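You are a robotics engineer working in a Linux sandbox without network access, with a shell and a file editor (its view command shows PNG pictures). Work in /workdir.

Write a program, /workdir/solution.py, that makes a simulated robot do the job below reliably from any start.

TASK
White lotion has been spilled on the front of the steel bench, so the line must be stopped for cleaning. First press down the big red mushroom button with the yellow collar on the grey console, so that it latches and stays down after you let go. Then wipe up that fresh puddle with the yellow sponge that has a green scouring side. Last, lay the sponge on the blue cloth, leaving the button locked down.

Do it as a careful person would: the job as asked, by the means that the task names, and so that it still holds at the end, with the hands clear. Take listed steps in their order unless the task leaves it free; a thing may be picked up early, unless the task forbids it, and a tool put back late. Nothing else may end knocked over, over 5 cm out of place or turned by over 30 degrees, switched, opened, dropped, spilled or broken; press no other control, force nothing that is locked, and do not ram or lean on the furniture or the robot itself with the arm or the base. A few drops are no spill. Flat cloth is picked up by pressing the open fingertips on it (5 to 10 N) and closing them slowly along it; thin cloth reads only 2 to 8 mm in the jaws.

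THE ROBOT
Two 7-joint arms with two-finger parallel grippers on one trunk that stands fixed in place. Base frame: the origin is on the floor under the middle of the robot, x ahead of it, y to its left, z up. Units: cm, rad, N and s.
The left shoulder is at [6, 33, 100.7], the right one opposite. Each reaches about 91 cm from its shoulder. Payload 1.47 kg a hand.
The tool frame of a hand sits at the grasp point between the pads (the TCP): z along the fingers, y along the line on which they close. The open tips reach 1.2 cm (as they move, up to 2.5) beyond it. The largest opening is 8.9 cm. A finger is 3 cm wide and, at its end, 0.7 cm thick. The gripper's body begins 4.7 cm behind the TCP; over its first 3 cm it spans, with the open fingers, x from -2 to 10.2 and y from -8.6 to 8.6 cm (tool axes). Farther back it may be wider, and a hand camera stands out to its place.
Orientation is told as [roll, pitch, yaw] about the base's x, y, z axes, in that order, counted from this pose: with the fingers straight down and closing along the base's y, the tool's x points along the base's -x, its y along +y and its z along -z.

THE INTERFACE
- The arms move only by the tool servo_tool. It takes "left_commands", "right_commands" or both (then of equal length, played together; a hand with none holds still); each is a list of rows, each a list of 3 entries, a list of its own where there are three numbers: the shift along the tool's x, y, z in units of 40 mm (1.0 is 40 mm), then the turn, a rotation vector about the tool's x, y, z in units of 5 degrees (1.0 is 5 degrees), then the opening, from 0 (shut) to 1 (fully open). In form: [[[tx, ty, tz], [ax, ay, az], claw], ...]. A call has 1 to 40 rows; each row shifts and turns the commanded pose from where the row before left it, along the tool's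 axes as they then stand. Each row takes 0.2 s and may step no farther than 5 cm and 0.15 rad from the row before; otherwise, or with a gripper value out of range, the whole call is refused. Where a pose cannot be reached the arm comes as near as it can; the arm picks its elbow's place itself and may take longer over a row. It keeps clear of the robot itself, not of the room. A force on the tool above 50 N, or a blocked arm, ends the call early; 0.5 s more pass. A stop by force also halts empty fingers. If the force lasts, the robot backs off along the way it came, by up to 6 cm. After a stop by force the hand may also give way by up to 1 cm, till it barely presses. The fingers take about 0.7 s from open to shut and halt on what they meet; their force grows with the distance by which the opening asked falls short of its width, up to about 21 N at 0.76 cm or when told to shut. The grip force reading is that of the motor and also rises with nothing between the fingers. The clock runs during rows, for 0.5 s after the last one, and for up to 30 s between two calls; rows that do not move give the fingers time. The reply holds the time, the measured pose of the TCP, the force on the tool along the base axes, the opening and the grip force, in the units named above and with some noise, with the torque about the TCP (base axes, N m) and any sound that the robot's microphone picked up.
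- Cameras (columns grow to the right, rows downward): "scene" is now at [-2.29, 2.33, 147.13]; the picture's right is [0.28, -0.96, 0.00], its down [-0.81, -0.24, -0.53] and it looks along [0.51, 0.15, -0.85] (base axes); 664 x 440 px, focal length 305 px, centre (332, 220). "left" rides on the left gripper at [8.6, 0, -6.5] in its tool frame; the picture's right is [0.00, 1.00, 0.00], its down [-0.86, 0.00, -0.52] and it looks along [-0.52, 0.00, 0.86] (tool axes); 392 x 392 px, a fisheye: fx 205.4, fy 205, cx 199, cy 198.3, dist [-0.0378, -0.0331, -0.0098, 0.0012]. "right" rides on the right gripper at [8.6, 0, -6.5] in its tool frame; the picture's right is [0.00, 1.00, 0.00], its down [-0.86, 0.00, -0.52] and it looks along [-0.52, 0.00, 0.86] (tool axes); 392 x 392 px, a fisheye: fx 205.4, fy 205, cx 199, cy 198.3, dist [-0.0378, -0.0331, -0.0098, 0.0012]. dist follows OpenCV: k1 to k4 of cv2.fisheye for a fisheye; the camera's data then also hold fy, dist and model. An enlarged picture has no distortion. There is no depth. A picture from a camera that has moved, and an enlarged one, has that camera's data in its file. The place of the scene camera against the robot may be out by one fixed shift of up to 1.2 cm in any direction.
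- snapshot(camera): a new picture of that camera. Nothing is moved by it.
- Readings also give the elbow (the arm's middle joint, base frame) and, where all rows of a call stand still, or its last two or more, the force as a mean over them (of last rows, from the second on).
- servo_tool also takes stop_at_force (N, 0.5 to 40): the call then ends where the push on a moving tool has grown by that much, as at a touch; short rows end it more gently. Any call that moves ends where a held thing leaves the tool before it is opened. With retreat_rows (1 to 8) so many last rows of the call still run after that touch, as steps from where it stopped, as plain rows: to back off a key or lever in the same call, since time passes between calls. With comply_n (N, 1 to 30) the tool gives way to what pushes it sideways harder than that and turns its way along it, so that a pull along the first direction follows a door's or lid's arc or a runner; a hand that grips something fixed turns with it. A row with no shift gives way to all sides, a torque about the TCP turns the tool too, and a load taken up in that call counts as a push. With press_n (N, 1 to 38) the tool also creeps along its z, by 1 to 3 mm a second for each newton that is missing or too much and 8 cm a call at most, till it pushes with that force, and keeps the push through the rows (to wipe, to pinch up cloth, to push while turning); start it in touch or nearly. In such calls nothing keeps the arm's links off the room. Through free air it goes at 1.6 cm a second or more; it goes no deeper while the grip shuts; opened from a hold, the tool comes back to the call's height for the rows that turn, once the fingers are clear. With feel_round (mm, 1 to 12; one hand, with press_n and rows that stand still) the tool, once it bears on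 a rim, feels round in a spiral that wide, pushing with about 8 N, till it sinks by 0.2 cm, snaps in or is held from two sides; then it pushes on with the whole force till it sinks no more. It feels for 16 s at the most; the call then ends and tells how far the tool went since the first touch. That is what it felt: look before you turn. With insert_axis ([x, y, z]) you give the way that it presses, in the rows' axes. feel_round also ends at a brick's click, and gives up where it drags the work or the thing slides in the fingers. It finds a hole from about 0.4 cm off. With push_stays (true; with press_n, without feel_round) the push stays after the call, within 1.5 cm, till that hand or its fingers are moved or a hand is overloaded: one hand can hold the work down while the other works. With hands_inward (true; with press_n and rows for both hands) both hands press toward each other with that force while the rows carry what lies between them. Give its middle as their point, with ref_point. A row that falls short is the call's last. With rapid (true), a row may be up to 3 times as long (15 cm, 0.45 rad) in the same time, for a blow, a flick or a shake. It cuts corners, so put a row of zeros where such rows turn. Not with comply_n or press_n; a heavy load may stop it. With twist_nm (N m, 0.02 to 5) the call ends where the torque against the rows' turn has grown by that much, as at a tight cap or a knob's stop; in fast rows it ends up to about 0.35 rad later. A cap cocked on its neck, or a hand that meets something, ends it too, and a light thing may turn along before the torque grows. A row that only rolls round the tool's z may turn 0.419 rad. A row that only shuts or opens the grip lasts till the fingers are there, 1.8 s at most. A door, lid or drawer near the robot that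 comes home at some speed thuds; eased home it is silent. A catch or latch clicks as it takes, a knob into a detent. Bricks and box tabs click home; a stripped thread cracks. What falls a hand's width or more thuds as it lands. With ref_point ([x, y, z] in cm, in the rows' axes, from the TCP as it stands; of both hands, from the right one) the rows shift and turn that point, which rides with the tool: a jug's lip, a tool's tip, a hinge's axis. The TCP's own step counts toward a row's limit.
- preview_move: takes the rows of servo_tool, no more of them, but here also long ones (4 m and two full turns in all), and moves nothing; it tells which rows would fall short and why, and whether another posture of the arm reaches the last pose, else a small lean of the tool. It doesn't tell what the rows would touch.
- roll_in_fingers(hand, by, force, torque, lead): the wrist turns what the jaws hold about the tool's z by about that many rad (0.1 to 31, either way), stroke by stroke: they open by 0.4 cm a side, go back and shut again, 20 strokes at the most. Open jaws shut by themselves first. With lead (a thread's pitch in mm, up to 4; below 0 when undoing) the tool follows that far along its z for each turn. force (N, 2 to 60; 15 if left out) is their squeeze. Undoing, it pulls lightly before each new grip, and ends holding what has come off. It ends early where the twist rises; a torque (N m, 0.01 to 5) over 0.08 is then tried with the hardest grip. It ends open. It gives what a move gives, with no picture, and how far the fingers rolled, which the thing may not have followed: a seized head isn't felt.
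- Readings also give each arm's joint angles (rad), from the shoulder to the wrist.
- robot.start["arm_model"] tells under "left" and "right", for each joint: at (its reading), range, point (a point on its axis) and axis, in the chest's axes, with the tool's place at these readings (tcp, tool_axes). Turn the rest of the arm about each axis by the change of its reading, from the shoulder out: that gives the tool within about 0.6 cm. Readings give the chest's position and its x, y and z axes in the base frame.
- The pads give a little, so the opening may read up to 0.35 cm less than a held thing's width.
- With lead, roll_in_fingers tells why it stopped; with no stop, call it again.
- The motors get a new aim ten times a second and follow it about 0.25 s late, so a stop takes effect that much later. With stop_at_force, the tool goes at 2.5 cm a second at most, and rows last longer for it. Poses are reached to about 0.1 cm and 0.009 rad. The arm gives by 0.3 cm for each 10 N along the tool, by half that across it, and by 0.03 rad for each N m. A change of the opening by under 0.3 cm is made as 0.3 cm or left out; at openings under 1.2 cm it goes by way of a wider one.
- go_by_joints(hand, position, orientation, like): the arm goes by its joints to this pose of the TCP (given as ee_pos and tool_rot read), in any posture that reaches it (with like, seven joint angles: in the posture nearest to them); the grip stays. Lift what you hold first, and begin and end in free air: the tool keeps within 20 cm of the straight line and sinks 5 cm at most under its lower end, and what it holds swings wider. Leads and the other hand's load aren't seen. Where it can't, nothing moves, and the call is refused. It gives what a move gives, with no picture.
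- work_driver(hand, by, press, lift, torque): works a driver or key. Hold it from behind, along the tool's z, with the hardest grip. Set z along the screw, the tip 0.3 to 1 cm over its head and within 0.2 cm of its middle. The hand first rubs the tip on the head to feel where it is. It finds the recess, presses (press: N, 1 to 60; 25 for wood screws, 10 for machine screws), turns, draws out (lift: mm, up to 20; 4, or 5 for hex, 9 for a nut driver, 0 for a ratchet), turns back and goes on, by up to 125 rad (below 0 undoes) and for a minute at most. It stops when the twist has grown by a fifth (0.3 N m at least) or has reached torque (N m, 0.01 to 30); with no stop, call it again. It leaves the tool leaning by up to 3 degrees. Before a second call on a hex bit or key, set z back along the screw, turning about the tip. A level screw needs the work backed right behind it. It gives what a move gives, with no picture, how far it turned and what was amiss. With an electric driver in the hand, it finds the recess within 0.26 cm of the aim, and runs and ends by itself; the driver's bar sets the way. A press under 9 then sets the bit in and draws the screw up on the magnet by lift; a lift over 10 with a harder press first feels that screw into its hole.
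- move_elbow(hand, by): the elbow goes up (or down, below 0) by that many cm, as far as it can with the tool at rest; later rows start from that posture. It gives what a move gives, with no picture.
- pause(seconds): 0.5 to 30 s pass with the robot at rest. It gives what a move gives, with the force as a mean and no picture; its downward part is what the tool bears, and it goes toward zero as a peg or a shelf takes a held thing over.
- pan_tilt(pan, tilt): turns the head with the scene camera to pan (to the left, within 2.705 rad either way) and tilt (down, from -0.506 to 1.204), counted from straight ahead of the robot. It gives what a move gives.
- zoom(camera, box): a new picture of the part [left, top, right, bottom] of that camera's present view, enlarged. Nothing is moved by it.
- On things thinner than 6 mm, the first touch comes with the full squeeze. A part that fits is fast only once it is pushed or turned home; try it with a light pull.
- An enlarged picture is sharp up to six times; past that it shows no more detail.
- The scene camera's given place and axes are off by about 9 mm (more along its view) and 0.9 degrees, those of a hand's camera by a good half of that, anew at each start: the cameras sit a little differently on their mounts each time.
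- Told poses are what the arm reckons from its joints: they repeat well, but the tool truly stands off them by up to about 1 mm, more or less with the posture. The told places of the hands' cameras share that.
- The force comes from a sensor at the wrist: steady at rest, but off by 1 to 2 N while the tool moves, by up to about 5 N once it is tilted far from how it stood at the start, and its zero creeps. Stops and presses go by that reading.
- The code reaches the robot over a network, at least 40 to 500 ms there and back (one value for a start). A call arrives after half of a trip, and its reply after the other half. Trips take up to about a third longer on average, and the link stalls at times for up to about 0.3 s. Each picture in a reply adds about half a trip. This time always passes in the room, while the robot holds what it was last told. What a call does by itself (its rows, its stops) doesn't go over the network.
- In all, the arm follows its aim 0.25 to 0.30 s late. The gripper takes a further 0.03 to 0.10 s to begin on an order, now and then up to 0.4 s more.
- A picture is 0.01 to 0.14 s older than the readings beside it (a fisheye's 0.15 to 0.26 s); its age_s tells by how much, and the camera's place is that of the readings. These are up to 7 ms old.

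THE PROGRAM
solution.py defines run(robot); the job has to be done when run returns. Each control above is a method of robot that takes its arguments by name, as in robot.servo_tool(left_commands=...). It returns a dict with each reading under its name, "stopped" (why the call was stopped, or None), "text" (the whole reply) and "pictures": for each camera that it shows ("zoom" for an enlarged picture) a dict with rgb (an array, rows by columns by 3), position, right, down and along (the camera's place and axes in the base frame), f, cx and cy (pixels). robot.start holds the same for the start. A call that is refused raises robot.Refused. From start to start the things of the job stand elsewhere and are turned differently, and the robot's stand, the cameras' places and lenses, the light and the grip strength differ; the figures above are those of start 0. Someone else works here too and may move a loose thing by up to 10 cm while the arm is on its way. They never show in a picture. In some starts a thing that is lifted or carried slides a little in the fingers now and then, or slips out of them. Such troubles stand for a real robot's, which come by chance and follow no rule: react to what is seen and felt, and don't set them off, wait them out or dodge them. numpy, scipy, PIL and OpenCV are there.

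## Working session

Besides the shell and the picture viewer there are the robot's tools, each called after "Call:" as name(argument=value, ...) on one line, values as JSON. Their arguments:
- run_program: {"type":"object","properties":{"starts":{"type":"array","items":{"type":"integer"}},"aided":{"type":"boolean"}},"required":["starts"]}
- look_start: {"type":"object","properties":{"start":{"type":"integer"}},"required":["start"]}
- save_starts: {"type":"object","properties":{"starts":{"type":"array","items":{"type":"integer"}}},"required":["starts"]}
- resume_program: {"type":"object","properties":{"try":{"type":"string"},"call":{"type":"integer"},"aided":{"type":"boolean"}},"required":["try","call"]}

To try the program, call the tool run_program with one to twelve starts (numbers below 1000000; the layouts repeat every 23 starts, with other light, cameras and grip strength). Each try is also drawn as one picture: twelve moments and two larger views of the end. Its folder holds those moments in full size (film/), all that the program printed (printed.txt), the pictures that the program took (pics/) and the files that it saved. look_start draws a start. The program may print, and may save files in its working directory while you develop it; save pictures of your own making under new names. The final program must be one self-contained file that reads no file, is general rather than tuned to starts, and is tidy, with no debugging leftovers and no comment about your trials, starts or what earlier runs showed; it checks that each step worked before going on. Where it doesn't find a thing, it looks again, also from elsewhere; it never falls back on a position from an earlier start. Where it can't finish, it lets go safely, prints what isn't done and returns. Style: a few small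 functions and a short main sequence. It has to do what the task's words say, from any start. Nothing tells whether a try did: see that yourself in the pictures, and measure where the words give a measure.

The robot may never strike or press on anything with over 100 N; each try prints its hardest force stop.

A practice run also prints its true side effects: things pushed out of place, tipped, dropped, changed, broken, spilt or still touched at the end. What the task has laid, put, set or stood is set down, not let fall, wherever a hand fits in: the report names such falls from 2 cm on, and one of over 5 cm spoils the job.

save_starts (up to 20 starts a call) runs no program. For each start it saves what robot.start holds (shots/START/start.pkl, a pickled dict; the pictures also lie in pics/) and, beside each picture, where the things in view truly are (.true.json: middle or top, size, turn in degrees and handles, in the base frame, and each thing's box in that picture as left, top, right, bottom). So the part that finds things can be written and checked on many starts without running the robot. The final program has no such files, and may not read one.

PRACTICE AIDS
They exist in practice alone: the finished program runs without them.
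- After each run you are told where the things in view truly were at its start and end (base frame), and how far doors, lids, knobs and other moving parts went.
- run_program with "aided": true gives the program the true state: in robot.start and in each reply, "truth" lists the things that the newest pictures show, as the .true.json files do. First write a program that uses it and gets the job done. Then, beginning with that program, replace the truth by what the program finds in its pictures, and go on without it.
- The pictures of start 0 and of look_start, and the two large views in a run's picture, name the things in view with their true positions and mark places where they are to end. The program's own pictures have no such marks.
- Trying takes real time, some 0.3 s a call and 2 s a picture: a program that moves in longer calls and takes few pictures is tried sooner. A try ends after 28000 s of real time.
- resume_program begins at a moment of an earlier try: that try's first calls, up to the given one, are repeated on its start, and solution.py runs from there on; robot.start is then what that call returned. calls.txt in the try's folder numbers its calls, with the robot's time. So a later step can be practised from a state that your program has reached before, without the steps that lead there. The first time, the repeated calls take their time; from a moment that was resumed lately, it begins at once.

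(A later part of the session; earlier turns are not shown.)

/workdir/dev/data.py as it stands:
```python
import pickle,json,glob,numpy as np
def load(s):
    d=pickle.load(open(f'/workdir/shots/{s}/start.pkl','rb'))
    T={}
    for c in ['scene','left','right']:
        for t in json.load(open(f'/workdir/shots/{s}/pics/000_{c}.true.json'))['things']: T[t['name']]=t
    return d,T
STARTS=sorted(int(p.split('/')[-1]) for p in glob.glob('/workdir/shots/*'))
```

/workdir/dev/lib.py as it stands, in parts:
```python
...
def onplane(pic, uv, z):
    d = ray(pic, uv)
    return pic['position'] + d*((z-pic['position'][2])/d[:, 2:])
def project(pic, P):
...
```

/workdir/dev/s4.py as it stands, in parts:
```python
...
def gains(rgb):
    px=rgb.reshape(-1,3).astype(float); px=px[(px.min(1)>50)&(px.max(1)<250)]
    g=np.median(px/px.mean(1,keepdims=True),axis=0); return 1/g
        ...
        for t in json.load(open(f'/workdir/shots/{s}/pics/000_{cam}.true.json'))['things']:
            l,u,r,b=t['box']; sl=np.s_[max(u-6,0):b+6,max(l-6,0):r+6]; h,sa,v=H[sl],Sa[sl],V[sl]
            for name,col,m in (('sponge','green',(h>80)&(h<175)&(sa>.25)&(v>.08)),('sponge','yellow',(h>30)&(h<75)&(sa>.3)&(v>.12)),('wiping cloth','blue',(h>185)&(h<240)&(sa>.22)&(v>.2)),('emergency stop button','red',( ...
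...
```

```bash
cd /workdir/dev; sed -i "s/            l,u,r,b=t\['box'\]/            if 'box' not in t: continue\n            l,u,r,b=t['box']/" s4.py; python3 s4.py
```

```text
('scene', 'gain') 100 [1.   0.98 0.85] [1.23 1.02 0.99]
('scene', 'emergency stop button', 'red') 99 [-0.45  0.66  0.55 82.  ] [  1.11   0.74   0.96 241.  ]
('scene', 'emergency stop button', 'yellow') 99 [41.94  0.51  0.52 40.  ] [ 44.55   0.68   0.84 162.  ]
('scene', 'sponge', 'green') 100 [125.87   0.33   0.25 484.  ] [ 132.18    0.4     0.42 1587.  ]
('scene', 'sponge', 'yellow') 100 [ 45.05   0.44   0.4  128.  ] [ 46.83   0.55   0.7  428.  ]
('scene', 'wiping cloth', 'blue') 100 [ 207.91    0.42    0.48 3878.  ] [ 210.55    0.45    0.81 8814.  ]
('left', 'gain') 100 [1.   0.99 0.88] [1.16 1.02 0.99]
('left', 'emergency stop button', 'red') 100 [-0.59  0.58  0.51 67.  ] [  1.02   0.7    0.86 118.  ]
('left', 'emergency stop button', 'yellow') 100 [42.07  0.5   0.48 54.  ] [ 45.93   0.66   0.81 104.  ]
('left', 'sponge', 'green') 100 [127.1    0.36   0.25 839.  ] [ 133.68    0.42    0.42 2057.  ]
('left', 'sponge', 'yellow') 99 [46.17  0.32  0.27 35.  ] [ 63.42   0.53   0.67 364.  ]
('left', 'wiping cloth', 'blue') 100 [ 208.18    0.4     0.52 3938.  ] [ 210.95    0.45    0.89 7147.  ]
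('right', 'gain') 100 [1.01 0.99 0.87] [1.18 1.02 0.99]
('right', 'emergency stop button', 'red') 78 [ 0.16  0.53  0.36 36.  ] [  2.06   0.72   0.87 169.  ]
('right', 'emergency stop button', 'yellow') 78 [41.89  0.48  0.47 49.  ] [ 44.21   0.65   0.83 148.  ]
('right', 'wiping cloth', 'blue') 100 [207.89   0.32   0.46 316.  ] [ 211.08    0.46    0.78 9677.  ]
('right', 'sponge', 'green') 9 [123.29   0.27   0.3  157.  ] [127.66   0.33   0.41 423.  ]
('right', 'sponge', 'yellow') 9 [46.09  0.47  0.39 90.  ] [ 47.65   0.53   0.53 210.  ]
```

```bash
cd /workdir/dev; cat > vis.py <<'E'
import cv2
import numpy as np
from scipy import ndimage

BENCH_HEIGHT = 85.0
SPONGE_SIZE = np.array([9.0, 6.0, 3.2])
CONSOLE_HEIGHT = 9.0
COLOURS = {"red": (0, 16, 0.42), "yellow": (46, 14, 0.33), "green": (128, 32, 0.2), "blue": (209, 14, 0.27)}


def rays(pic, pixels):
    """Directions in the base frame along which the pixels (column, row) look."""
    flat = (np.atleast_2d(pixels) - [pic["cx"], pic["cy"]]) / [pic["f"], pic.get("fy", pic["f"])]
    if pic.get("model") == "fisheye":
        flat = cv2.fisheye.undistortPoints(flat[:, None], np.eye(3), np.array(pic["dist"]))[:, 0]
    return flat[:, :1] * pic["right"] + flat[:, 1:] * pic["down"] + pic["along"]


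def on_level(pic, pixels, z):
    """The points at height z that the pixels show."""
    ways = rays(pic, pixels)
    return pic["position"] + ways * (z - pic["position"][2]) / np.minimum(ways[:, 2:], -1e-3)


def pixels_of(pic, points):
    seen = (np.atleast_2d(points) - pic["position"]) @ np.array([pic["right"], pic["down"], pic["along"]]).T
    flat = seen[:, :2] / np.maximum(seen[:, 2:], 1e-3)
    if pic.get("model") == "fisheye":
        flat = cv2.fisheye.distortPoints(flat[:, None], np.eye(3), np.array(pic["dist"]))[:, 0]
    return flat * [pic["f"], pic.get("fy", pic["f"])] + [pic["cx"], pic["cy"]]


def white_balance(rgb):
    pixels = rgb.reshape(-1, 3).astype(float)
    pixels = pixels[(pixels.min(1) > 50) & (pixels.max(1) < 250)]
    return 1 / np.median(pixels / pixels.mean(1, keepdims=True), axis=0)


def colour_mask(pic, colour):
    hue, spread, least = COLOURS[colour]
    h, s, v = cv2.split(cv2.cvtColor(np.float32(pic["rgb"] * pic["gains"] / 255), cv2.COLOR_RGB2HSV))
    return (np.abs((h - hue + 180) % 360 - 180) < spread) & (s > least) & (v > 0.12)


def patches(mask, least=12):
    labels, count = ndimage.label(mask)
    sizes = np.bincount(labels.ravel())
    return [labels == k for k in range(1, count + 1) if sizes[k] >= least]


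def outline(pic, patch, z):
    """Middle, long and short side and the long side's yaw of a patch taken to lie at height z."""
    contour = max(cv2.findContours(np.uint8(patch), cv2.RETR_EXTERNAL, cv2.CHAIN_APPROX_NONE)[0], key=len)
    points = np.float32(on_level(pic, contour[:, 0], z)[:, :2])
    middle, (long, short), degrees = cv2.minAreaRect(points)
    if long < short:
        long, short, degrees = short, long, degrees + 90
    return np.array([*middle, z]), long, short, np.radians(degrees)


def bordering(patch, mask, pixels=4):
    return np.count_nonzero(ndimage.binary_dilation(patch, iterations=pixels) & mask)


def in_reach(point):
    return 15 < point[0] < 85 and abs(point[1]) < 65


def find_button(pic, z):
    yellow, found = colour_mask(pic, "yellow"), []
    for patch in patches(colour_mask(pic, "red")):
        middle, long, short, _ = outline(pic, patch, z)
        collar = bordering(patch, yellow)
        if in_reach(middle) and 2.5 < short and long < 9 and collar > 5:
            found.append((collar, middle))
    return max(found, key=lambda f: f[0])[1] if found else None


def find_sponge(pic, z):
    found = []
    for patch in patches(ndimage.binary_opening(colour_mask(pic, "green")), 60):
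        middle, long, short, yaw = outline(pic, patch, z)
        misfit = abs(long - SPONGE_SIZE[0]) + abs(short - SPONGE_SIZE[1])
        if in_reach(middle) and misfit < 4:
            found.append((misfit, middle, yaw, long, short))
    return min(found, key=lambda f: f[0])[1:] if found else None


def find_cloth(pic, z):
    found = []
    for patch in patches(ndimage.binary_opening(colour_mask(pic, "blue")), 600):
        middle, long, short, yaw = outline(pic, patch, z)
        if in_reach(middle) and 12 < short and long < 35:
            found.append((patch.sum(), middle, yaw, long, short))
    return max(found, key=lambda f: f[0])[1:] if found else None


def top_view(pic, low, high, z, cell):
    """The level z between the corners low and high as seen from above, and each cell's x, y."""
    grid = np.stack(np.meshgrid(*(np.arange(a, b, cell) for a, b in zip(low, high)), indexing="ij"), -1)
    points = np.c_[grid.reshape(-1, 2), np.full(grid[..., 0].size, z)]
    where = np.float32(pixels_of(pic, points).reshape(grid.shape))
    return cv2.remap(np.float32(pic["rgb"]), where, None, cv2.INTER_LINEAR, borderMode=cv2.BORDER_REPLICATE), grid


def find_puddle(pic, z):
    """The white, even, sharp-edged patch with plain steel all round it."""
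    cell = 0.25
    view, grid = top_view(pic, (15, -50), (70, 60), z, cell)
    light = ndimage.gaussian_filter(view.min(2), 0.7)
    lift = light - ndimage.grey_opening(light, size=int(14 / cell))
    found = []
    for step in (8, 14, 22, 32, 45):
        for patch in patches(lift > step, 8 / cell**2):
            away = ndimage.distance_transform_edt(~patch) * cell
            core = ndimage.binary_erosion(patch, iterations=3)
            if not core.any(): continue
            ring = (away > 0.7) & (away < 1.8)
            contrast = np.median(lift[core]) - np.median(lift[ring])
            score = contrast / (light[core].std() + light[ring].std() + 2)
            found.append((score, grid[patch]))
    found.sort(key=lambda f:-f[0])
    return found
E
cat > s5.py <<'E'
from data import *
from vis import *
import time
np.set_printoptions(suppress=True,linewidth=200,precision=2)
E={}
def add(k,v): E.setdefault(k,[]).append(v)
for s in STARTS:
    d,T=load(s); P=d['pictures']
    for p in P.values(): p['gains']=white_balance(p['rgb'])
    sc=P['scene']; cl=np.array(T['wiping cloth']['centre']); sp=np.array(T['sponge']['centre']); bt=np.array(T['emergency stop button']['centre'])
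    b=find_button(sc,93.7); S=find_sponge(sc,88); C=find_cloth(sc,84.9); Cl=find_cloth(P['left'],84.9); Sl=find_sponge(P['left'],88)
    t=time.time(); F=find_puddle(sc,84.8); t=time.time()-t
    if b is None or S is None or C is None or Cl is None or Sl is None: print(s,'missing',b,S,C,Cl,Sl); continue
    mid=lambda f:(f[1].min(0)+f[1].max(0))/2
    pu=mid(F[0])-cl[:2]
    other=[f[0] for f in F if np.linalg.norm(mid(f)-mid(F[0]))>4]
    add('score',[F[0][0],max(other,default=0),t]); add('size',np.ptp(F[0][1],axis=0))
    eb,es,ec=(b-bt)[:2],(S[0]-sp)[:2],(C[0]-Cl[0])[:2]
    add('button',eb); add('sponge',es); add('sponge dims',S[2:]); add('spongeL dims',Sl[2:]); add('spongeL',(Sl[0]-sp)[:2]); add('clothL',(Cl[0]-cl)[:2]); add('cloth dims',C[2:])
    add('pud none',pu); add('pud button',pu-eb); add('pud sponge',pu-es); add('pud both',pu-(eb+es)/2); add('pud clothL',pu-ec); add('pud spongeL',pu-(S[0]-Sl[0])[:2]);add('pud bothL',pu-((S[0]-Sl[0])[:2]+ec)/2)
    Fl=find_puddle(P['left'],84.8); add('pud left',mid(Fl[0])-cl[:2]); add('score left',[Fl[0][0]])
for k,v in E.items():
    v=np.array(v); print(k,len(v),'mean',v.mean(0),'sd',v.std(0),'min',v.min(0),'max',v.max(0))
E
python3 s5.py
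```

```text
90 missing None (array([32.9 , 25.04, 88.  ]), np.float64(2.9683323199172547), 9.211274147033691, 6.278013706207275) (array([ 41.84, -18.18,  84.9 ]), np.float64(1.6278789377185754), 20.73565101623535, 20.65399932861328) (array([ 41.35, -17.64,  84.9 ]), np.float64(0.04652370983373255), 19.99355697631836, 19.867332458496094) (array([33.48, 24.94, 88.  ]), np.float64(2.9654363985479026), 9.18005657196045, 6.266054630279541)
score 99 mean [10.08  4.3   0.13] sd [2.09 1.99 0.02] min [5.84 1.77 0.09] max [22.01 12.03  0.18]
size 99 mean [6.82 8.7 ] sd [1.09 0.39] min [1.5  6.25] max [ 7.5 10.5]
button 99 mean [ 0.55 -0.03] sd [1.78 1.42] min [-3.86 -3.18] max [5.26 2.78]
sponge 99 mean [0.44 0.36] sd [1.04 1.19] min [-2.44 -3.04] max [2.74 3.26]
sponge dims 99 mean [9.36 6.35] sd [0.22 0.21] min [8.85 5.67] max [10.22  6.91]
spongeL dims 99 mean [9.16 6.21] sd [0.16 0.13] min [8.82 5.83] max [9.56 6.53]
spongeL 99 mean [-0.15 -0.22] sd [0.45 0.46] min [-1.26 -1.54] max [0.87 0.65]
clothL 99 mean [ 0.01 -0.18] sd [0.46 0.63] min [-1.26 -1.86] max [1.14 1.46]
cloth dims 99 mean [20.6  20.48] sd [0.39 0.38] min [19.89 19.69] max [22.04 21.66]
pud none 99 mean [-1.56 24.79] sd [4.04 7.62] min [-20.55  20.57] max [ 1.45 69.83]
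pud button 99 mean [-2.11 24.82] sd [3.88 7.73] min [-21.22  21.67] max [ 0.59 69.73]
pud sponge 99 mean [-2.   24.43] sd [3.75 7.74] min [-20.67  21.32] max [-0.23 71.1 ]
pud both 99 mean [-2.05 24.63] sd [3.77 7.71] min [-20.87  22.46] max [-0.33 70.41]
pud clothL 99 mean [-2.3  24.68] sd [3.76 7.6 ] min [-21.83  20.79] max [ 0.04 69.26]
pud spongeL 99 mean [-2.15 24.21] sd [3.78 7.76] min [-21.09  20.24] max [ 0.49 70.24]
pud bothL 99 mean [-2.22 24.44] sd [3.76 7.66] min [-21.46  21.61] max [-0.28 69.75]
pud left 99 mean [-5.5  21.46] sd [ 9.77 13.61] min [-25.55  -9.8 ] max [32.2 71.2]
score left 99 mean [4.26] sd [2.89] min [1.66] max [16.27]
```

```bash
cd /workdir/dev; python3 - <<'E'
s=open('vis.py').read()
i=s.index('def find_puddle')
s=s[:i]+'''def find_puddle(pic, z):
    """The white, even, sharp-edged patch with plain steel all round it."""
    cell = 0.25
    view, grid = top_view(pic, (15, -50), (70, 60), z, cell)
    light = ndimage.gaussian_filter(view.min(2), 0.7)
    lift = light - ndimage.grey_opening(light, size=int(14 / cell))
    slope = ndimage.gaussian_gradient_magnitude(light, 0.7)
    found = []
    for step in (8, 14, 22, 32, 45):
        for patch in patches(lift > step, 8 / cell**2):
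            outside = ndimage.distance_transform_edt(~patch) * cell
            inside = ndimage.distance_transform_edt(patch) * cell
            if inside.max() < 1.3: continue
            edge = np.percentile(slope[patch & (inside <= cell)], 10)
            plain = (inside > 1) | (outside > 1) & (outside < 2)
            found.append((edge / (np.percentile(slope[plain], 85) + 0.5), grid[patch]))
    found.sort(key=lambda f:-f[0])
    return found
'''
open('vis.py','w').write(s)
E
sed -i "s/    Fl=find_puddle(P\['left'\],84.8); /    Fl=find_puddle(P['left'],84.8)\n    if Fl and Fl[0][0]>2: /" s5.py; python3 s5.py
```

```text
90 missing None (array([32.9 , 25.04, 88.  ]), np.float64(2.9683323199172547), 9.211274147033691, 6.278013706207275) (array([ 41.84, -18.18,  84.9 ]), np.float64(1.6278789377185754), 20.73565101623535, 20.65399932861328) (array([ 41.35, -17.64,  84.9 ]), np.float64(0.04652370983373255), 19.99355697631836, 19.867332458496094) (array([33.48, 24.94, 88.  ]), np.float64(2.9654363985479026), 9.18005657196045, 6.266054630279541)
score 99 mean [13.9   3.74  0.24] sd [1.76 2.3  0.04] min [9.62 0.79 0.15] max [17.92 11.85  0.33]
size 99 mean [7.31 9.  ] sd [0.18 0.19] min [7.   8.75] max [7.75 9.75]
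button 99 mean [ 0.55 -0.03] sd [1.78 1.42] min [-3.86 -3.18] max [5.26 2.78]
sponge 99 mean [0.44 0.36] sd [1.04 1.19] min [-2.44 -3.04] max [2.74 3.26]
sponge dims 99 mean [9.36 6.35] sd [0.22 0.21] min [8.85 5.67] max [10.22  6.91]
spongeL dims 99 mean [9.16 6.21] sd [0.16 0.13] min [8.82 5.83] max [9.56 6.53]
spongeL 99 mean [-0.15 -0.22] sd [0.45 0.46] min [-1.26 -1.54] max [0.87 0.65]
clothL 99 mean [ 0.01 -0.18] sd [0.46 0.63] min [-1.26 -1.86] max [1.14 1.46]
cloth dims 99 mean [20.6  20.48] sd [0.39 0.38] min [19.89 19.69] max [22.04 21.66]
pud none 99 mean [-0.77 23.23] sd [1.09 1.04] min [-3.55 20.57] max [ 1.58 25.57]
pud button 99 mean [-1.32 23.26] sd [1.   0.84] min [-3.97 21.66] max [ 0.59 26.51]
pud sponge 99 mean [-1.21 22.87] sd [0.3  0.45] min [-1.86 21.32] max [-0.23 23.82]
pud both 99 mean [-1.27 23.07] sd [0.45 0.28] min [-2.33 22.48] max [-0.33 23.91]
pud clothL 99 mean [-1.51 23.12] sd [0.53 0.78] min [-2.93 20.79] max [ 0.04 25.06]
pud spongeL 99 mean [-1.36 22.65] sd [0.56 0.62] min [-2.66 20.24] max [ 0.49 23.94]
pud bothL 99 mean [-1.44 22.88] sd [0.45 0.46] min [-2.65 21.61] max [-0.28 24.03]
pud left 92 mean [-6.01 23.44] sd [ 8.56 11.17] min [-25.67 -10.05] max [-0.67 46.83]
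score left 92 mean [6.75] sd [2.3] min [2.14] max [15.12]
```

```bash
cd /workdir/dev; cat > main.py <<'E'
"""Latch the emergency stop, wipe up the lotion with the sponge, lay the sponge on the cloth.

Lengths are in cm, angles in rad, forces in N. The fingers always point straight down.
"""
import cv2
import numpy as np
from scipy import ndimage
from scipy.spatial.transform import Rotation

# Rough heights that aim the first looks; the true ones are then measured.
BENCH_HEIGHT, BUTTON_HEIGHT = 85.0, 94.0
SPONGE_LENGTH, SPONGE_WIDTH, SPONGE_HEIGHT = 9.0, 6.0, 3.2
# Hue, its spread (degrees) and the least saturation, after white balance.
COLOURS = {"red": (0, 16, 0.42), "yellow": (46, 14, 0.33), "green": (128, 32, 0.2), "blue": (209, 14, 0.27)}

HEAD_POSES = [(0.1, 0.95), (-0.35, 0.9), (0.55, 1.0), (0.1, 0.7)]
REST = {"left": (36.0, 16.0, 112.0), "right": (36.0, -56.0, 112.0)}
OPEN_TIPS, SHUT_TIPS = 1.2, 2.5  # how far the fingertips reach beyond the TCP
SPONGE_CLAW = 0.52  # a light squeeze, which leaves the sponge able to soak
GRASP_HEIGHT, CARRY_HEIGHT = 3.1, 6.3  # of the TCP over the bench
WIPE_YAW = np.pi  # the sponge's length along x, the wrist in the middle of its range
WIPE_FORCE = 4.0
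WIPE_STEP = 0.18  # per row: slow enough to soak the lotion up instead of pushing it along
UP = np.array([0.0, 0.0, 1.0])


class Failed(Exception):
    """A step can't be finished."""


class Slipped(Failed):
    """The sponge is no longer held well."""


# ---------------------------------------------------------------- geometry

def nearest(angle, to, period=2 * np.pi):
    """The angle, shifted by whole periods to lie nearest to another."""
    return to + (angle - to + period / 2) % period - period / 2


def tool_axes(yaw, roll=0.0, pitch=0.0):
    return Rotation.from_euler("xyz", [roll, pitch, yaw]).as_matrix() @ np.diag([-1.0, 1.0, -1.0])


def on_level(pic, pixels, z):
    """The points at height z that the pixels (column, row) show."""
    flat = (np.atleast_2d(pixels) - [pic["cx"], pic["cy"]]) / [pic["f"], pic.get("fy", pic["f"])]
    if pic.get("model") == "fisheye":
        flat = cv2.fisheye.undistortPoints(flat[:, None], np.eye(3), np.array(pic["dist"]))[:, 0]
    ways = flat[:, :1] * pic["right"] + flat[:, 1:] * pic["down"] + pic["along"]
    return pic["position"] + ways * (z - pic["position"][2]) / np.minimum(ways[:, 2:], -1e-3)


def pixels_of(pic, points):
    seen = (np.atleast_2d(points) - pic["position"]) @ np.array([pic["right"], pic["down"], pic["along"]]).T
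    flat = seen[:, :2] / np.maximum(seen[:, 2:], 1e-3)
    if pic.get("model") == "fisheye":
        flat = cv2.fisheye.distortPoints(flat[:, None], np.eye(3), np.array(pic["dist"]))[:, 0]
    return flat * [pic["f"], pic.get("fy", pic["f"])] + [pic["cx"], pic["cy"]]


def crossing(sights):
    """The point nearest to all lines of sight, each given as (eye, point seen)."""
    ways = [(point - eye) / np.linalg.norm(point - eye) for eye, point in sights]
    across = [np.eye(3) - np.outer(way, way) for way in ways]
    return np.linalg.solve(sum(across), sum(a @ eye for a, (eye, _) in zip(across, sights)))


def top_view(pic, low, high, z, cell):
    """The level z between the corners low and high as seen from above, and each cell's x, y."""
    grid = np.stack(np.meshgrid(*(np.arange(a, b, cell) for a, b in zip(low, high)), indexing="ij"), -1)
    points = np.c_[grid.reshape(-1, 2), np.full(grid[..., 0].size, z)]
    where = np.float32(pixels_of(pic, points).reshape(grid.shape))
    return cv2.remap(np.float32(pic["rgb"]), where, None, cv2.INTER_LINEAR, borderMode=cv2.BORDER_REPLICATE), grid


# ---------------------------------------------------------------- finding things

class Outline:
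    """The rectangle round a patch of a picture that is taken to lie at height z."""

    def __init__(self, pic, patch, z):
        contour = max(cv2.findContours(np.uint8(patch), cv2.RETR_EXTERNAL, cv2.CHAIN_APPROX_NONE)[0], key=len)
        self.points = np.float32(on_level(pic, contour[:, 0], z)[:, :2])
        middle, sides, degrees = cv2.minAreaRect(self.points)
        self.middle = np.array([*middle, z])
        self.length, self.width = max(sides), min(sides)
        self.yaw = np.radians(degrees if sides[0] > sides[1] else degrees + 90)
        self.in_reach = 15 < middle[0] < 85 and abs(middle[1]) < 65


def white_balance(rgb):
    """Channel gains that make the mostly grey room grey."""
    pixels = rgb.reshape(-1, 3).astype(float)
    pixels = pixels[(pixels.min(1) > 50) & (pixels.max(1) < 250)]
    return 1 / np.median(pixels / pixels.mean(1, keepdims=True), axis=0)


def colour_mask(pic, colour):
    hue, spread, least = COLOURS[colour]
    h, s, v = cv2.split(cv2.cvtColor(np.float32(pic["rgb"] * pic["gains"] / 255), cv2.COLOR_RGB2HSV))
    return (np.abs(nearest(h, hue, 360) - hue) < spread) & (s > least) & (v > 0.12)


def patches(mask, least):
    """The connected parts of a mask that have at least so many pixels."""
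    labels, _ = ndimage.label(mask)
    return [labels == k for k in np.flatnonzero(np.bincount(labels.ravel()) >= least) if k]


def best(scored):
    """Of (score, thing) pairs, the thing with the highest score, or None."""
    return max(scored, key=lambda pair: pair[0], default=(0, None))[1]


def find_button(pic, z):
    """The big red cap that borders on the most yellow."""
    yellow, found = colour_mask(pic, "yellow"), []
    for patch in patches(colour_mask(pic, "red"), 20):
        cap = Outline(pic, patch, z)
        collar = np.count_nonzero(ndimage.binary_dilation(patch, iterations=4) & yellow)
        if cap.in_reach and cap.width > 2.5 and cap.length < 9 and collar > 5:
            found.append((collar, cap))
    return best(found)


def find_sponge(pic, bench):
    """The green patch that best fits the sponge's scouring side."""
    found = []
    for patch in patches(ndimage.binary_opening(colour_mask(pic, "green")), 60):
        top = Outline(pic, patch, bench + SPONGE_HEIGHT)
        misfit = abs(top.length - SPONGE_LENGTH) + abs(top.width - SPONGE_WIDTH)
        if top.in_reach and misfit < 4:
            found.append((-misfit, top))
    return best(found)


def find_cloth(pic, bench):
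    """The largest broad blue patch on the bench."""
    parts = [Outline(pic, patch, bench) for patch in patches(ndimage.binary_opening(colour_mask(pic, "blue")), 600)]
    return best([(c.length * c.width, c) for c in parts if c.in_reach and c.width > 12 and c.length < 35])


def find_puddle(pic, bench):
    """Points of the white, even, sharp-edged patch that has plain steel all round it."""
    cell = 0.25
    view, grid = top_view(pic, (15, -50), (70, 60), bench, cell)
    light = ndimage.gaussian_filter(view.min(2), 0.7)
    lift = light - ndimage.grey_opening(light, size=int(14 / cell))
    slope = ndimage.gaussian_gradient_magnitude(light, 0.7)
    found = []
    for level in (8, 14, 22, 32, 45):
        for patch in patches(lift > level, 8 / cell**2):
            inside = ndimage.distance_transform_edt(patch) * cell
            outside = ndimage.distance_transform_edt(~patch) * cell
            plain = (inside > 1) | (outside > 1) & (outside < 2)
            sharpness = np.percentile(slope[patch & (inside <= cell)], 10) / (np.percentile(slope[plain], 85) + 0.5)
            if inside.max() > 1.3 and sharpness > 4:
                found.append((sharpness, grid[patch]))
    return best(found)


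def find_marks(pic, low, high, bench):
    """Points between two corners where the steel shows sharp edges, as lotion makes them."""
    cell = 0.05
    view, grid = top_view(pic, low, high, bench, cell)
    fine, broad = (cv2.GaussianBlur(view, (0, 0), blur / cell) for blur in (0.08, 0.3))
    detail = np.abs(fine - broad)[..., :2].mean(2)
    return grid[detail > max(2.5, 8 * np.median(detail))]


# ---------------------------------------------------------------- the robot

class Eyes:
    """The cameras, with their colour casts and the scene camera's error of place taken out."""

    def __init__(self, robot):
        self.robot = robot
        self.gains = {name: white_balance(pic["rgb"]) for name, pic in robot.start["pictures"].items()}
        self.shift = np.zeros(3)
        self.head = None

    def prepared(self, pic, camera):
        shift = self.shift if camera == "scene" else 0
        return dict(pic, gains=self.gains[camera], position=pic["position"] + shift)

    def look(self, camera):
        return self.prepared(self.robot.snapshot(camera=camera)["pictures"][camera], camera)

    def turn_head(self, pose):
        if pose != self.head:
            self.robot.pan_tilt(pan=pose[0], tilt=pose[1])
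            self.head = pose

    def close_up(self, low, high, z):
        """An enlarged scene picture of the level z between two corners."""
        self.turn_head(HEAD_POSES[0])
        pic = self.look("scene")
        corners = pixels_of(pic, [[x, y, z] for x in (low[0], high[0]) for y in (low[1], high[1])])
        box = np.clip([corners.min(0) - 3, corners.max(0) + 3], 0, pic["rgb"].shape[1::-1])
        reply = self.robot.zoom(camera="scene", box=box.ravel().astype(int).tolist())
        return self.prepared(reply["pictures"]["zoom"], "scene")

    def search(self, finder, z, name):
        """Looks for a thing with the head turned several ways, and from both hands."""
        views = [("scene", pose) for pose in HEAD_POSES] + [("left", HEAD_POSES[0]), ("right", HEAD_POSES[0])]
        for camera, pose in views:
            self.turn_head(pose)
            thing = finder(self.look(camera), z)
            if thing is not None:
                return thing
        raise Failed(f"the {name} is nowhere to be seen")

    def align(self, bench):
        """Shifts the scene camera so that it agrees with the more exact left hand camera."""
        self.turn_head(HEAD_POSES[0])
        far, near = self.look("scene"), self.look("left")
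        pairs = [(finder(near, bench), finder(far, bench)) for finder in (find_sponge, find_cloth)]
        gaps = [a.middle - b.middle for a, b in pairs if a and b and np.linalg.norm(a.middle - b.middle) < 6]
        if gaps:
            self.shift = self.shift + np.mean(gaps, axis=0)


class Arm:
    """One arm. Its yaw counts whole turns, so that no move runs the wrist into its stop."""

    def __init__(self, robot, side):
        self.robot, self.side = robot, side
        self.shoulder = robot.start["arm_model"][side]["point"][0]
        self.claw, self.clicked = 1.0, False
        self.read(robot.start)

    def read(self, reply):
        side = self.side
        self.position = np.array(reply[f"{side}_ee_pos"])
        roll, pitch, yaw = reply[f"{side}_tool_rot"]
        wrist = reply[f"{side}_joint angles"][-1] * (1 if side == "left" else -1)
        self.yaw = nearest(yaw, self.easy_yaw(self.position) + wrist)
        self.axes = tool_axes(yaw, roll, pitch)
        self.push = reply[f"{side}_ft_force"][2]
        self.opening, self.squeeze = reply[f"{side}_opening"], reply[f"{side}_grip_force"]
        self.clicked |= "click" in reply["text"]

    def easy_yaw(self, point):
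        """The yaw at which the wrist stands in the middle of its range."""
        return np.pi + np.arctan2(point[1] - self.shoulder[1], point[0] - self.shoulder[0])

    def play(self, rows, **options):
        """Runs the rows and tells why they were stopped, if they were."""
        for first in range(0, len(rows), 40):
            reply = self.robot.servo_tool(**{f"{self.side}_commands": rows[first:first + 40]}, **options)
            self.read(reply)
            if reply["stopped"]:
                return reply["stopped"]
        return None

    def glide(self, goal, yaw=None, step=3.0, **options):
        """Goes straight toward the goal, and tells why it was stopped, if it was."""
        way, turn = goal - self.position, 0.0 if yaw is None else yaw - self.yaw
        count = int(max(np.linalg.norm(way) / step, abs(turn) / 0.12)) + 1
        axes, rows = self.axes, []
        for k in range(1, count + 1):
            after = tool_axes(self.yaw + turn * k / count)
            twist = Rotation.from_matrix(axes.T @ after).as_rotvec(degrees=True)
            rows.append([(axes.T @ way / count / 4).tolist(), (twist / 5).tolist(), self.claw])
            axes = after
        return self.play(rows, **options)

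    def move(self, goal, yaw=None, step=3.0):
        """Goes through free air, and checks that it arrived."""
        stopped = self.glide(goal, yaw, step)
        if stopped or np.linalg.norm(self.position - goal) > 2.5:
            raise Failed(f"the {self.side} hand didn't get to {np.round(goal)}: {stopped or 'out of reach'}")

    def at_height(self, z):
        return np.array([*self.position[:2], z])

    def feel_down(self, lowest, force, step=0.25):
        """Sinks until it bears on something; gives the height there, or None if it met nothing."""
        stopped = self.glide(self.at_height(lowest), step=step, stop_at_force=force)
        return self.position[2] if stopped else None

    def wait(self, rows=3, **options):
        return self.play([[[0, 0, 0], [0, 0, 0], self.claw]] * rows, **options)

    def grip(self, claw):
        self.claw = claw
        self.wait(6)

    def rest(self, yaw):
        goal = np.array(REST[self.side])
        if self.position[2] < goal[2] - 5:
            self.move(self.at_height(goal[2] - 4))
        self.move(goal, yaw)


class Job:
    def __init__(self, robot):
        self.eyes, self.left, self.right = Eyes(robot), Arm(robot, "left"), Arm(robot, "right")
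        self.bench = BENCH_HEIGHT

    # ------------------------------------------------------------ the button

    def locate_button(self):
        """The cap's middle, from two opposite sides, so that the hand camera's own error cancels."""
        hand = self.right
        rough = self.eyes.search(find_button, BUTTON_HEIGHT, "red button").middle
        for height in (14, 20):
            sights = []
            for yaw in sorted((np.pi / 2, 3 * np.pi / 2), key=lambda yaw: abs(yaw - hand.yaw)):
                hand.move(rough + height * UP, yaw)
                pic = self.eyes.look("right")
                cap = find_button(pic, rough[2])
                if cap:
                    sights.append((pic["position"], cap.middle))
            if len(sights) == 2:
                return crossing(sights)
        raise Failed("the red button can't be made out from close by")

    def push_button(self, cap, force):
        """Pushes the cap home with the shut fingers, and tells whether it stays down."""
        hand = self.right
        hand.move(cap + (SHUT_TIPS + 3.5) * UP)
        top = hand.feel_down(cap[2], 3.0, step=0.2)
        bottom = top and hand.feel_down(top - 3.0, force, step=0.15)
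        hand.move(hand.at_height(cap[2] + SHUT_TIPS + 3.5))
        if not bottom or not (hand.clicked or top - bottom > 0.5):
            return False
        # A cap that had sprung back would be met on the way to just above its lowest place.
        met = hand.feel_down(bottom + 0.35, 3.0, step=0.2)
        hand.move(hand.at_height(cap[2] + SHUT_TIPS + 3.5))
        return met is None

    def press_stop(self):
        hand = self.right
        hand.claw = 0.0
        for force in (12, 20, 30):
            hand.rest(nearest(np.pi / 2, np.clip(hand.yaw, 1, 5), np.pi))
            if self.push_button(self.locate_button(), force):
                hand.rest(hand.yaw)
                return
        raise Failed("the button doesn't stay down")

    # ------------------------------------------------------------ holding the sponge

    def grasp_yaw(self, sponge):
        """Along the sponge's length, with the hand camera away from the things at the back of the bench."""
        yaw = nearest(sponge.yaw, self.left.yaw, np.pi)
        if abs(yaw - self.left.yaw) < 0.2 and np.cos(yaw) > -0.2:
            return yaw
        return nearest(nearest(sponge.yaw, 0.0, np.pi), self.left.easy_yaw(sponge.middle))

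    def lined_up(self, sponge, across, along):
        """Whether the sponge lies under the hand, lengthwise between the jaws."""
        off = np.abs(self.left.axes.T @ (sponge.middle - self.left.position))
        twist = abs(nearest(sponge.yaw, self.left.yaw, np.pi) - self.left.yaw)
        return off[0] < along and off[1] < across and twist < 0.15

    def hover_over_sponge(self):
        """Follows the sponge with the hand camera until the open jaws stand just above it."""
        hand = self.left
        for _ in range(8):
            sponge = find_sponge(self.eyes.look("left"), self.bench)
            if sponge is None:
                hand.rest(WIPE_YAW)
                sponge = self.eyes.search(find_sponge, self.bench, "sponge")
            elif self.lined_up(sponge, 0.4, 0.6) and hand.position[2] < sponge.middle[2] + 6:
                return
            near = self.lined_up(sponge, 2.5, 2.5)
            if not near and hand.position[2] < sponge.middle[2] + 8:
                hand.move(hand.at_height(sponge.middle[2] + 10))
            hand.move(sponge.middle + (5 if near else 12) * UP, self.grasp_yaw(sponge))
        raise Failed("the hand can't be lined up with the sponge")

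    def holding(self):
        return self.left.claw < 1 and self.left.squeeze > 2.0

    def pick_sponge(self):
        """Straddles the sponge, feels for the bench's height with the fingertips, and grips."""
        hand = self.left
        for _ in range(4):
            hand.grip(1.0)
            hand.move(hand.at_height(max(hand.position[2], self.bench + 12)))
            self.hover_over_sponge()
            touched = hand.feel_down(self.bench - 2, 3.0)
            if touched is None or touched - OPEN_TIPS > self.bench + 1.5:
                continue
            self.bench = touched - OPEN_TIPS
            hand.move(hand.at_height(self.bench + GRASP_HEIGHT))
            sponge = find_sponge(self.eyes.look("left"), self.bench)
            if sponge and self.lined_up(sponge, 1.0, 1.5):
                hand.grip(SPONGE_CLAW)
                if self.holding():
                    return
        raise Failed("the sponge can't be gripped")

    def check_hold(self, stopped):
        if not self.holding():
            raise Slipped("the sponge slipped out of the fingers")
        if stopped:
            raise Failed(stopped)

    def carry(self, place):
        """Lifts the sponge just clear of the bench and takes it over a place."""
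        hand, height = self.left, self.bench + CARRY_HEIGHT
        if hand.position[2] < height - 0.5:
            self.check_hold(hand.glide(hand.at_height(height), step=1.0))
        self.check_hold(hand.glide(np.array([*place[:2], height]), WIPE_YAW, step=2.0))

    def set_down(self):
        """Lowers the sponge until it rests on what is below."""
        touched = self.left.feel_down(self.bench + GRASP_HEIGHT - 0.7, 3.0)
        self.check_hold(None)
        return touched

    def with_sponge(self, action, *args):
        """Does something with the sponge in hand, taking it up again whenever it slips."""
        for _ in range(6):
            try:
                if not self.holding():
                    self.pick_sponge()
                return action(*args)
            except Slipped:
                self.left.grip(1.0)
        raise Failed("the sponge keeps slipping")

    # ------------------------------------------------------------ wiping

    def stroke(self, lotion, cloth):
        """One slow stroke over as much of the lotion as the sponge spans, away from the cloth."""
        x = lotion[:, 0]
        starts = np.arange(x.min(), x.max() + 0.1, 0.25)
        start = max(starts, key=lambda a: np.count_nonzero((x >= a) & (x < a + SPONGE_LENGTH - 1)))
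        lane = lotion[(x >= start) & (x < start + SPONGE_LENGTH - 1)]
        low, high = lane.min(0), lane.max(0)
        first = max(low[1] - SPONGE_WIDTH / 2 - 0.7, cloth.points[:, 1].max() + SPONGE_WIDTH / 2 + 0.7)
        begin, end = (np.array([(low[0] + high[0]) / 2, y]) for y in (first, high[1] + 2.5))
        self.carry(begin)
        self.set_down()
        hand = self.left
        self.check_hold(hand.wait(press_n=WIPE_FORCE))
        self.check_hold(hand.glide(np.array([*end, hand.position[2]]), step=WIPE_STEP, press_n=WIPE_FORCE))
        reach = np.array([SPONGE_LENGTH, SPONGE_WIDTH]) / 2
        return begin - reach, end + reach

    def inspect(self, low, high):
        """Takes the sponge out of the way and gives the marks between two corners."""
        self.carry([(low[0] + high[0]) / 2, high[1] + 9])
        return find_marks(self.eyes.close_up(low, high, self.bench), low, high, self.bench)

    def wipe_puddle(self):
        self.left.rest(WIPE_YAW)
        self.eyes.align(self.bench)
        lotion = self.eyes.search(find_puddle, self.bench, "puddle")
        cloth = self.eyes.search(find_cloth, self.bench, "blue cloth")
        low, high = lotion.min(0) - [3, 4], lotion.max(0) + [3, 9]
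        for _ in range(6):
            self.with_sponge(self.stroke, lotion, cloth)
            lotion = self.with_sponge(self.inspect, low, high)
            if len(lotion) < 4:
                return
        raise Failed("some lotion is left on the bench")

    # ------------------------------------------------------------ putting the sponge away

    def put_on_cloth(self):
        hand = self.left
        cloth = self.eyes.search(find_cloth, self.bench, "blue cloth")
        self.carry(cloth.middle)
        self.set_down()
        hand.grip(1.0)
        hand.move(hand.at_height(self.bench + 22))

    def sponge_is_on_cloth(self):
        pic = self.eyes.look("left")
        sponge, cloth = find_sponge(pic, self.bench), find_cloth(pic, self.bench)
        return sponge and cloth and np.linalg.norm((sponge.middle - cloth.middle)[:2]) < 4

    def lay_sponge(self):
        for _ in range(3):
            self.with_sponge(self.put_on_cloth)
            if self.sponge_is_on_cloth():
                self.left.rest(WIPE_YAW)
                return
        raise Failed("the sponge doesn't lie on the cloth")

    def let_go(self):
        if self.holding():
            self.left.feel_down(self.bench + GRASP_HEIGHT - 0.7, 3.0)
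        self.left.grip(1.0)
        for hand in (self.left, self.right):
            hand.glide(hand.at_height(REST[hand.side][2]))


def run(robot):
    job = Job(robot)
    steps = [("press the emergency stop", job.press_stop),
             ("wipe up the puddle", job.wipe_puddle),
             ("lay the sponge on the cloth", job.lay_sponge)]
    for done, (_, step) in enumerate(steps):
        try:
            step()
        except (Failed, robot.Refused) as reason:
            job.let_go()
            print(f"Not done: {', '.join(name for name, _ in steps[done:])} ({reason}).")
            return
    print("Done: the button is latched, the puddle is wiped up and the sponge lies on the cloth.")
E
cat > debug.py <<'E'


# ======== development wrapper
import sys as _sys, traceback as _tb
_run = run
class _Log:
    def __init__(s, robot): s._r = robot; s.start = robot.start; s.Refused = robot.Refused
    def __getattr__(s, name):
        f = getattr(s._r, name)
        def g(**k):
            r = f(**k)
            who = '/'.join(fr.name for fr in _tb.extract_stack()[-7:-1] if fr.name not in ('run','play','glide','with_sponge','g','<module>','w'))[-46:]
            if name == 'servo_tool':
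                side = 'left' if 'left_commands' in k else 'right'
                extra = [l for l in r['text'].split('\n') if not l.startswith(('t:', 'left_', 'right_', 'chest', 'head', 'left joints', 'right joints')) and 'changed by as much' not in l]
                j = r[side+'_joint angles']
                print(f"{r['t']:6.1f} {who:46s} {side[0]}{len(k[side+'_commands']):3d} p{r[side+'_ee_pos']} yaw{r[side+'_tool_rot'][2]:.2f} F{r[side+'_ft_force']} o{r[side+'_opening']} g{r[side+'_grip_force']} j4={j[3]:.2f} j7={j[6]:.2f} e{np.round(r[side+'_elbow']).astype(int).tolist()}", 'TOUCH' if 'changed by as much' in r['text'] else '', *extra)
            else:
                print(f"       {who:46s} {name} {k}")
            return r
        return g
def _wrap(name):
    f = globals()[name]
    def w(*a):
        r = f(*a)
        if isinstance(r, Outline): d = f"{np.round(r.middle,2)} {r.length:.1f}x{r.width:.1f} yaw {np.degrees(r.yaw):.0f}"
        elif r is None or r.ndim == 1: d = r
        else: d = (len(r), np.round(r.min(0),1), np.round(r.max(0),1)) if len(r) else 0
        if name == 'find_marks': d = (d, 'box', np.round(a[1],1).tolist(), np.round(a[2],1).tolist(), round(a[3],2))
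        print('          >', name, d)
        return r
    globals()[name] = w
for _n in ('find_button','find_sponge','find_cloth','find_puddle','find_marks','crossing'): _wrap(_n)
def run(robot):
    import io, contextlib
    buf = io.StringIO()
    try:
        with contextlib.redirect_stdout(buf):
            _run(_Log(robot))
    finally:
        open('log.txt','w').write(buf.getvalue())
        print(buf.getvalue().strip().split('\n')[-1])
E
cat main.py debug.py > ../solution.py; python3 - <<'E'
from data import *
from PIL import Image
Image.fromarray(load(90)[0]['pictures']['scene']['rgb']).save('a.png')
E
```

```text
(no output)
```

View /workdir/dev/a.png

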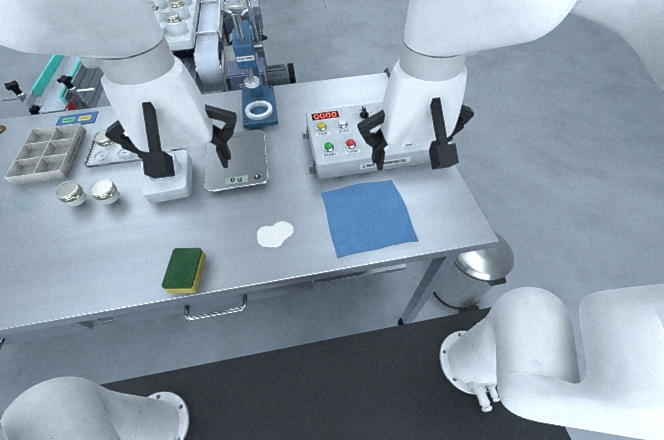

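Call:
run_program(starts=[90,17])

```text
start 90: the program ran to its end; ended at 14 s after 7 calls; force stops 0; side effects: sponge was laid on the spill, not wiped over it; picture: runs/010_start90/film.png
truly, at the start (base frame, cm): emergency stop button middle [71.5, -32.5, 93.6], slid to 0.0 (shut 0.0, open 0.8); sponge middle [33.6, 24.9, 86.4]; wiping cloth middle [41.3, -18.2, 84.9], its own corners [[30.6, -8.5, 85.1], [31.4, -28.2, 84.9], [51.3, -27.5, 84.9], [50.5, -7.8, 85.0]], 100% lying open; gripper lift switch middle [60.5, -25.5, 92.0], turned to 0.0 degrees (shut 0.0, open 90.0); outfeed stop button middle [60.5, -18.0, 91.6], slid to -0.0 (shut 0.0, open 0.3); outfeed start button middle [60.5, -12.0, 91.6], slid to -0.0 (shut 0.0, open 0.3); gripper jaw switch middle [60.5, -33.5, 92.0], turned to 0.0 degrees (shut 0.0, open 90.0); pusher button middle [60.5, -41.0, 91.6], slid to -0.0 (shut 0.0, open 0.3); check scale middle [66.5, 13.5, 85.7], turned -90.0 degrees; jar puck middle [63.0, 31.5, 89.2], turned -87.0 degrees; counter reset button middle [69.0, -17.5, 91.6], slid to -0.0 (shut 0.0, open 0.3); packing drawer middle [45.2, 22.0, 73.8], slid to 0.0 (shut 0.0, open 34.0); capper button middle [69.0, -11.5, 91.6], slid to -0.0 (shut 0.0, open 0.3); outfeed speed dial middle [71.5, -24.5, 92.0], turned to 60.0 degrees (shut 0.0, open 120.0)
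truly, at the end (base frame, cm): emergency stop button middle [71.5, -32.5, 93.6], slid to 0.0 (shut 0.0, open 0.8); sponge middle [33.6, 24.9, 86.4]; wiping cloth middle [41.3, -18.2, 84.9], its own corners [[30.6, -8.5, 85.1], [31.4, -28.2, 84.9], [51.3, -27.5, 84.9], [50.5, -7.8, 85.0]], 100% lying open; main switch middle [71.5, -40.5, 92.0], turned to 90.0 degrees (shut 0.0, open 90.0); gripper jaw switch middle [60.5, -33.5, 92.0], turned to 0.0 degrees (shut 0.0, open 90.0); outfeed speed dial middle [71.5, -24.5, 92.0], turned to 60.0 degrees (shut 0.0, open 120.0); pusher button middle [60.5, -41.0, 91.6], slid to -0.0 (shut 0.0, open 0.3); gripper lift switch middle [60.5, -25.5, 92.0], turned to 0.0 degrees (shut 0.0, open 90.0); counter reset button middle [69.0, -17.5, 91.6], slid to -0.0 (shut 0.0, open 0.3); outfeed stop button middle [60.5, -18.0, 91.6], slid to -0.0 (shut 0.0, open 0.3); capper button middle [69.0, -11.5, 91.6], slid to -0.0 (shut 0.0, open 0.3); outfeed start button middle [60.5, -12.0, 91.6], slid to -0.0 (shut 0.0, open 0.3); check scale middle [66.5, 13.5, 85.7], turned -90.0 degrees; press lever middle [85.5, 2.2, 115.0], turned to -0.0 degrees (shut 0.0, open 90.0); packing drawer middle [45.2, 22.0, 73.8], slid to 0.0 (shut 0.0, open 34.0); jar puck middle [63.0, 31.5, 89.2], turned -87.0 degrees
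truly, parts that move: emergency stop button slides from 0 (shut) to 8 (open) mm: 0 at the start, 0 to 0 on the way, 0 at the end; gripper lift switch turns from 0 (shut) to 90 (open) degrees: 0 at the start, 0 to 0 on the way, 0 at the end; outfeed stop button slides from 0 (shut) to 3 (open) mm: -0 at the start, -0 to -0 on the way, -0 at the end; outfeed start button slides from 0 (shut) to 3 (open) mm: -0 at the start, -0 to -0 on the way, -0 at the end; gripper jaw switch turns from 0 (shut) to 90 (open) degrees: 0 at the start, 0 to 0 on the way, 0 at the end; pusher button slides from 0 (shut) to 3 (open) mm: -0 at the start, -0 to -0 on the way, -0 at the end; counter reset button slides from 0 (shut) to 3 (open) mm: -0 at the start, -0 to -0 on the way, -0 at the end; packing drawer slides from 0 (shut) to 340 (open) mm: 0 at the start, 0 to 0 on the way, 0 at the end
Not done: press the emergency stop, wipe up the puddle, lay the sponge on the cloth (the right hand didn't get to [ 73. -32. 108.]: out of reach).

start 17: the program ran to its end; ended at 159 s after 67 calls; force stops 0; side effects: none; picture: runs/010_start17/film.png
truly, at the start (base frame, cm): emergency stop button middle [66.5, -27.5, 93.6], slid to 0.0 (shut 0.0, open 0.8); sponge middle [30.5, 26.2, 86.4]; wiping cloth middle [36.3, -13.2, 84.9], its own corners [[25.6, -3.5, 85.1], [26.4, -23.2, 84.9], [46.3, -22.5, 84.9], [45.5, -2.8, 85.0]], 100% lying open; check scale tare button middle [52.9, 8.8, 86.7], slid to -0.0 (shut 0.0, open 0.2); outfeed start button middle [55.5, -7.0, 91.6], slid to -0.0 (shut 0.0, open 0.3); check scale middle [61.5, 14.3, 85.7], turned -90.0 degrees; jar puck middle [58.0, 32.3, 89.2], turned -87.0 degrees; pusher button middle [55.5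, -36.0, 91.6], slid to -0.0 (shut 0.0, open 0.3); outfeed stop button middle [55.5, -13.0, 91.6], slid to -0.0 (shut 0.0, open 0.3); capper button middle [64.0, -6.5, 91.6], slid to -0.0 (shut 0.0, open 0.3); packing drawer middle [40.2, 27.0, 73.8], slid to 0.0 (shut 0.0, open 34.0); gripper jaw switch middle [55.5, -28.5, 92.0], turned to 0.0 degrees (shut 0.0, open 90.0)
truly, at the end (base frame, cm): emergency stop button middle [66.5, -27.5, 92.8], slid to 0.8 (shut 0.0, open 0.8); sponge middle [36.5, -12.9, 86.5]; wiping cloth middle [36.2, -13.2, 84.9], its own corners [[25.6, -3.5, 85.1], [26.4, -23.2, 84.9], [46.2, -22.5, 84.9], [45.4, -2.8, 85.0]], 100% lying open; check scale tare button middle [52.9, 8.8, 86.7], slid to -0.0 (shut 0.0, open 0.2); pusher button middle [55.5, -36.0, 91.6], slid to -0.0 (shut 0.0, open 0.3); outfeed start button middle [55.5, -7.0, 91.6], slid to -0.0 (shut 0.0, open 0.3); check scale middle [61.5, 14.3, 85.7], turned -90.0 degrees; jar puck middle [58.0, 32.3, 89.2], turned -87.0 degrees; gripper jaw switch middle [55.5, -28.5, 92.0], turned to 0.0 degrees (shut 0.0, open 90.0); packing drawer middle [40.2, 27.0, 73.8], slid to 0.0 (shut 0.0, open 34.0); outfeed stop button middle [55.5, -13.0, 91.6], slid to -0.0 (shut 0.0, open 0.3); capper button middle [64.0, -6.5, 91.6], slid to -0.0 (shut 0.0, open 0.3); main switch middle [66.5, -35.5, 92.0], turned to 90.0 degrees (shut 0.0, open 90.0); jar cap middle [54.5, 47.3, 88.6], turned -50.0 degrees; filled cream jar middle [54.5, 47.3, 86.8], turned -50.0 degrees; counter reset button middle [64.0, -12.5, 91.6], slid to -0.0 (shut 0.0, open 0.3)
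truly, parts that move: emergency stop button slides from 0 (shut) to 8 (open) mm: 0 at the start, 0 to 8 on the way, 8 at the end; check scale tare button slides from 0 (shut) to 2 (open) mm: -0 at the start, -0 to -0 on the way, -0 at the end; outfeed start button slides from 0 (shut) to 3 (open) mm: -0 at the start, -0 to -0 on the way, -0 at the end; pusher button slides from 0 (shut) to 3 (open) mm: -0 at the start, -0 to -0 on the way, -0 at the end; outfeed stop button slides from 0 (shut) to 3 (open) mm: -0 at the start, -0 to -0 on the way, -0 at the end; capper button slides from 0 (shut) to 3 (open) mm: -0 at the start, -0 to -0 on the way, -0 at the end; packing drawer slides from 0 (shut) to 340 (open) mm: 0 at the start, 0 to 0 on the way, 0 at the end; gripper jaw switch turns from 0 (shut) to 90 (open) degrees: 0 at the start, 0 to 0 on the way, 0 at the end
Done: the button is latched, the puddle is wiped up and the sponge lies on the cloth.
```

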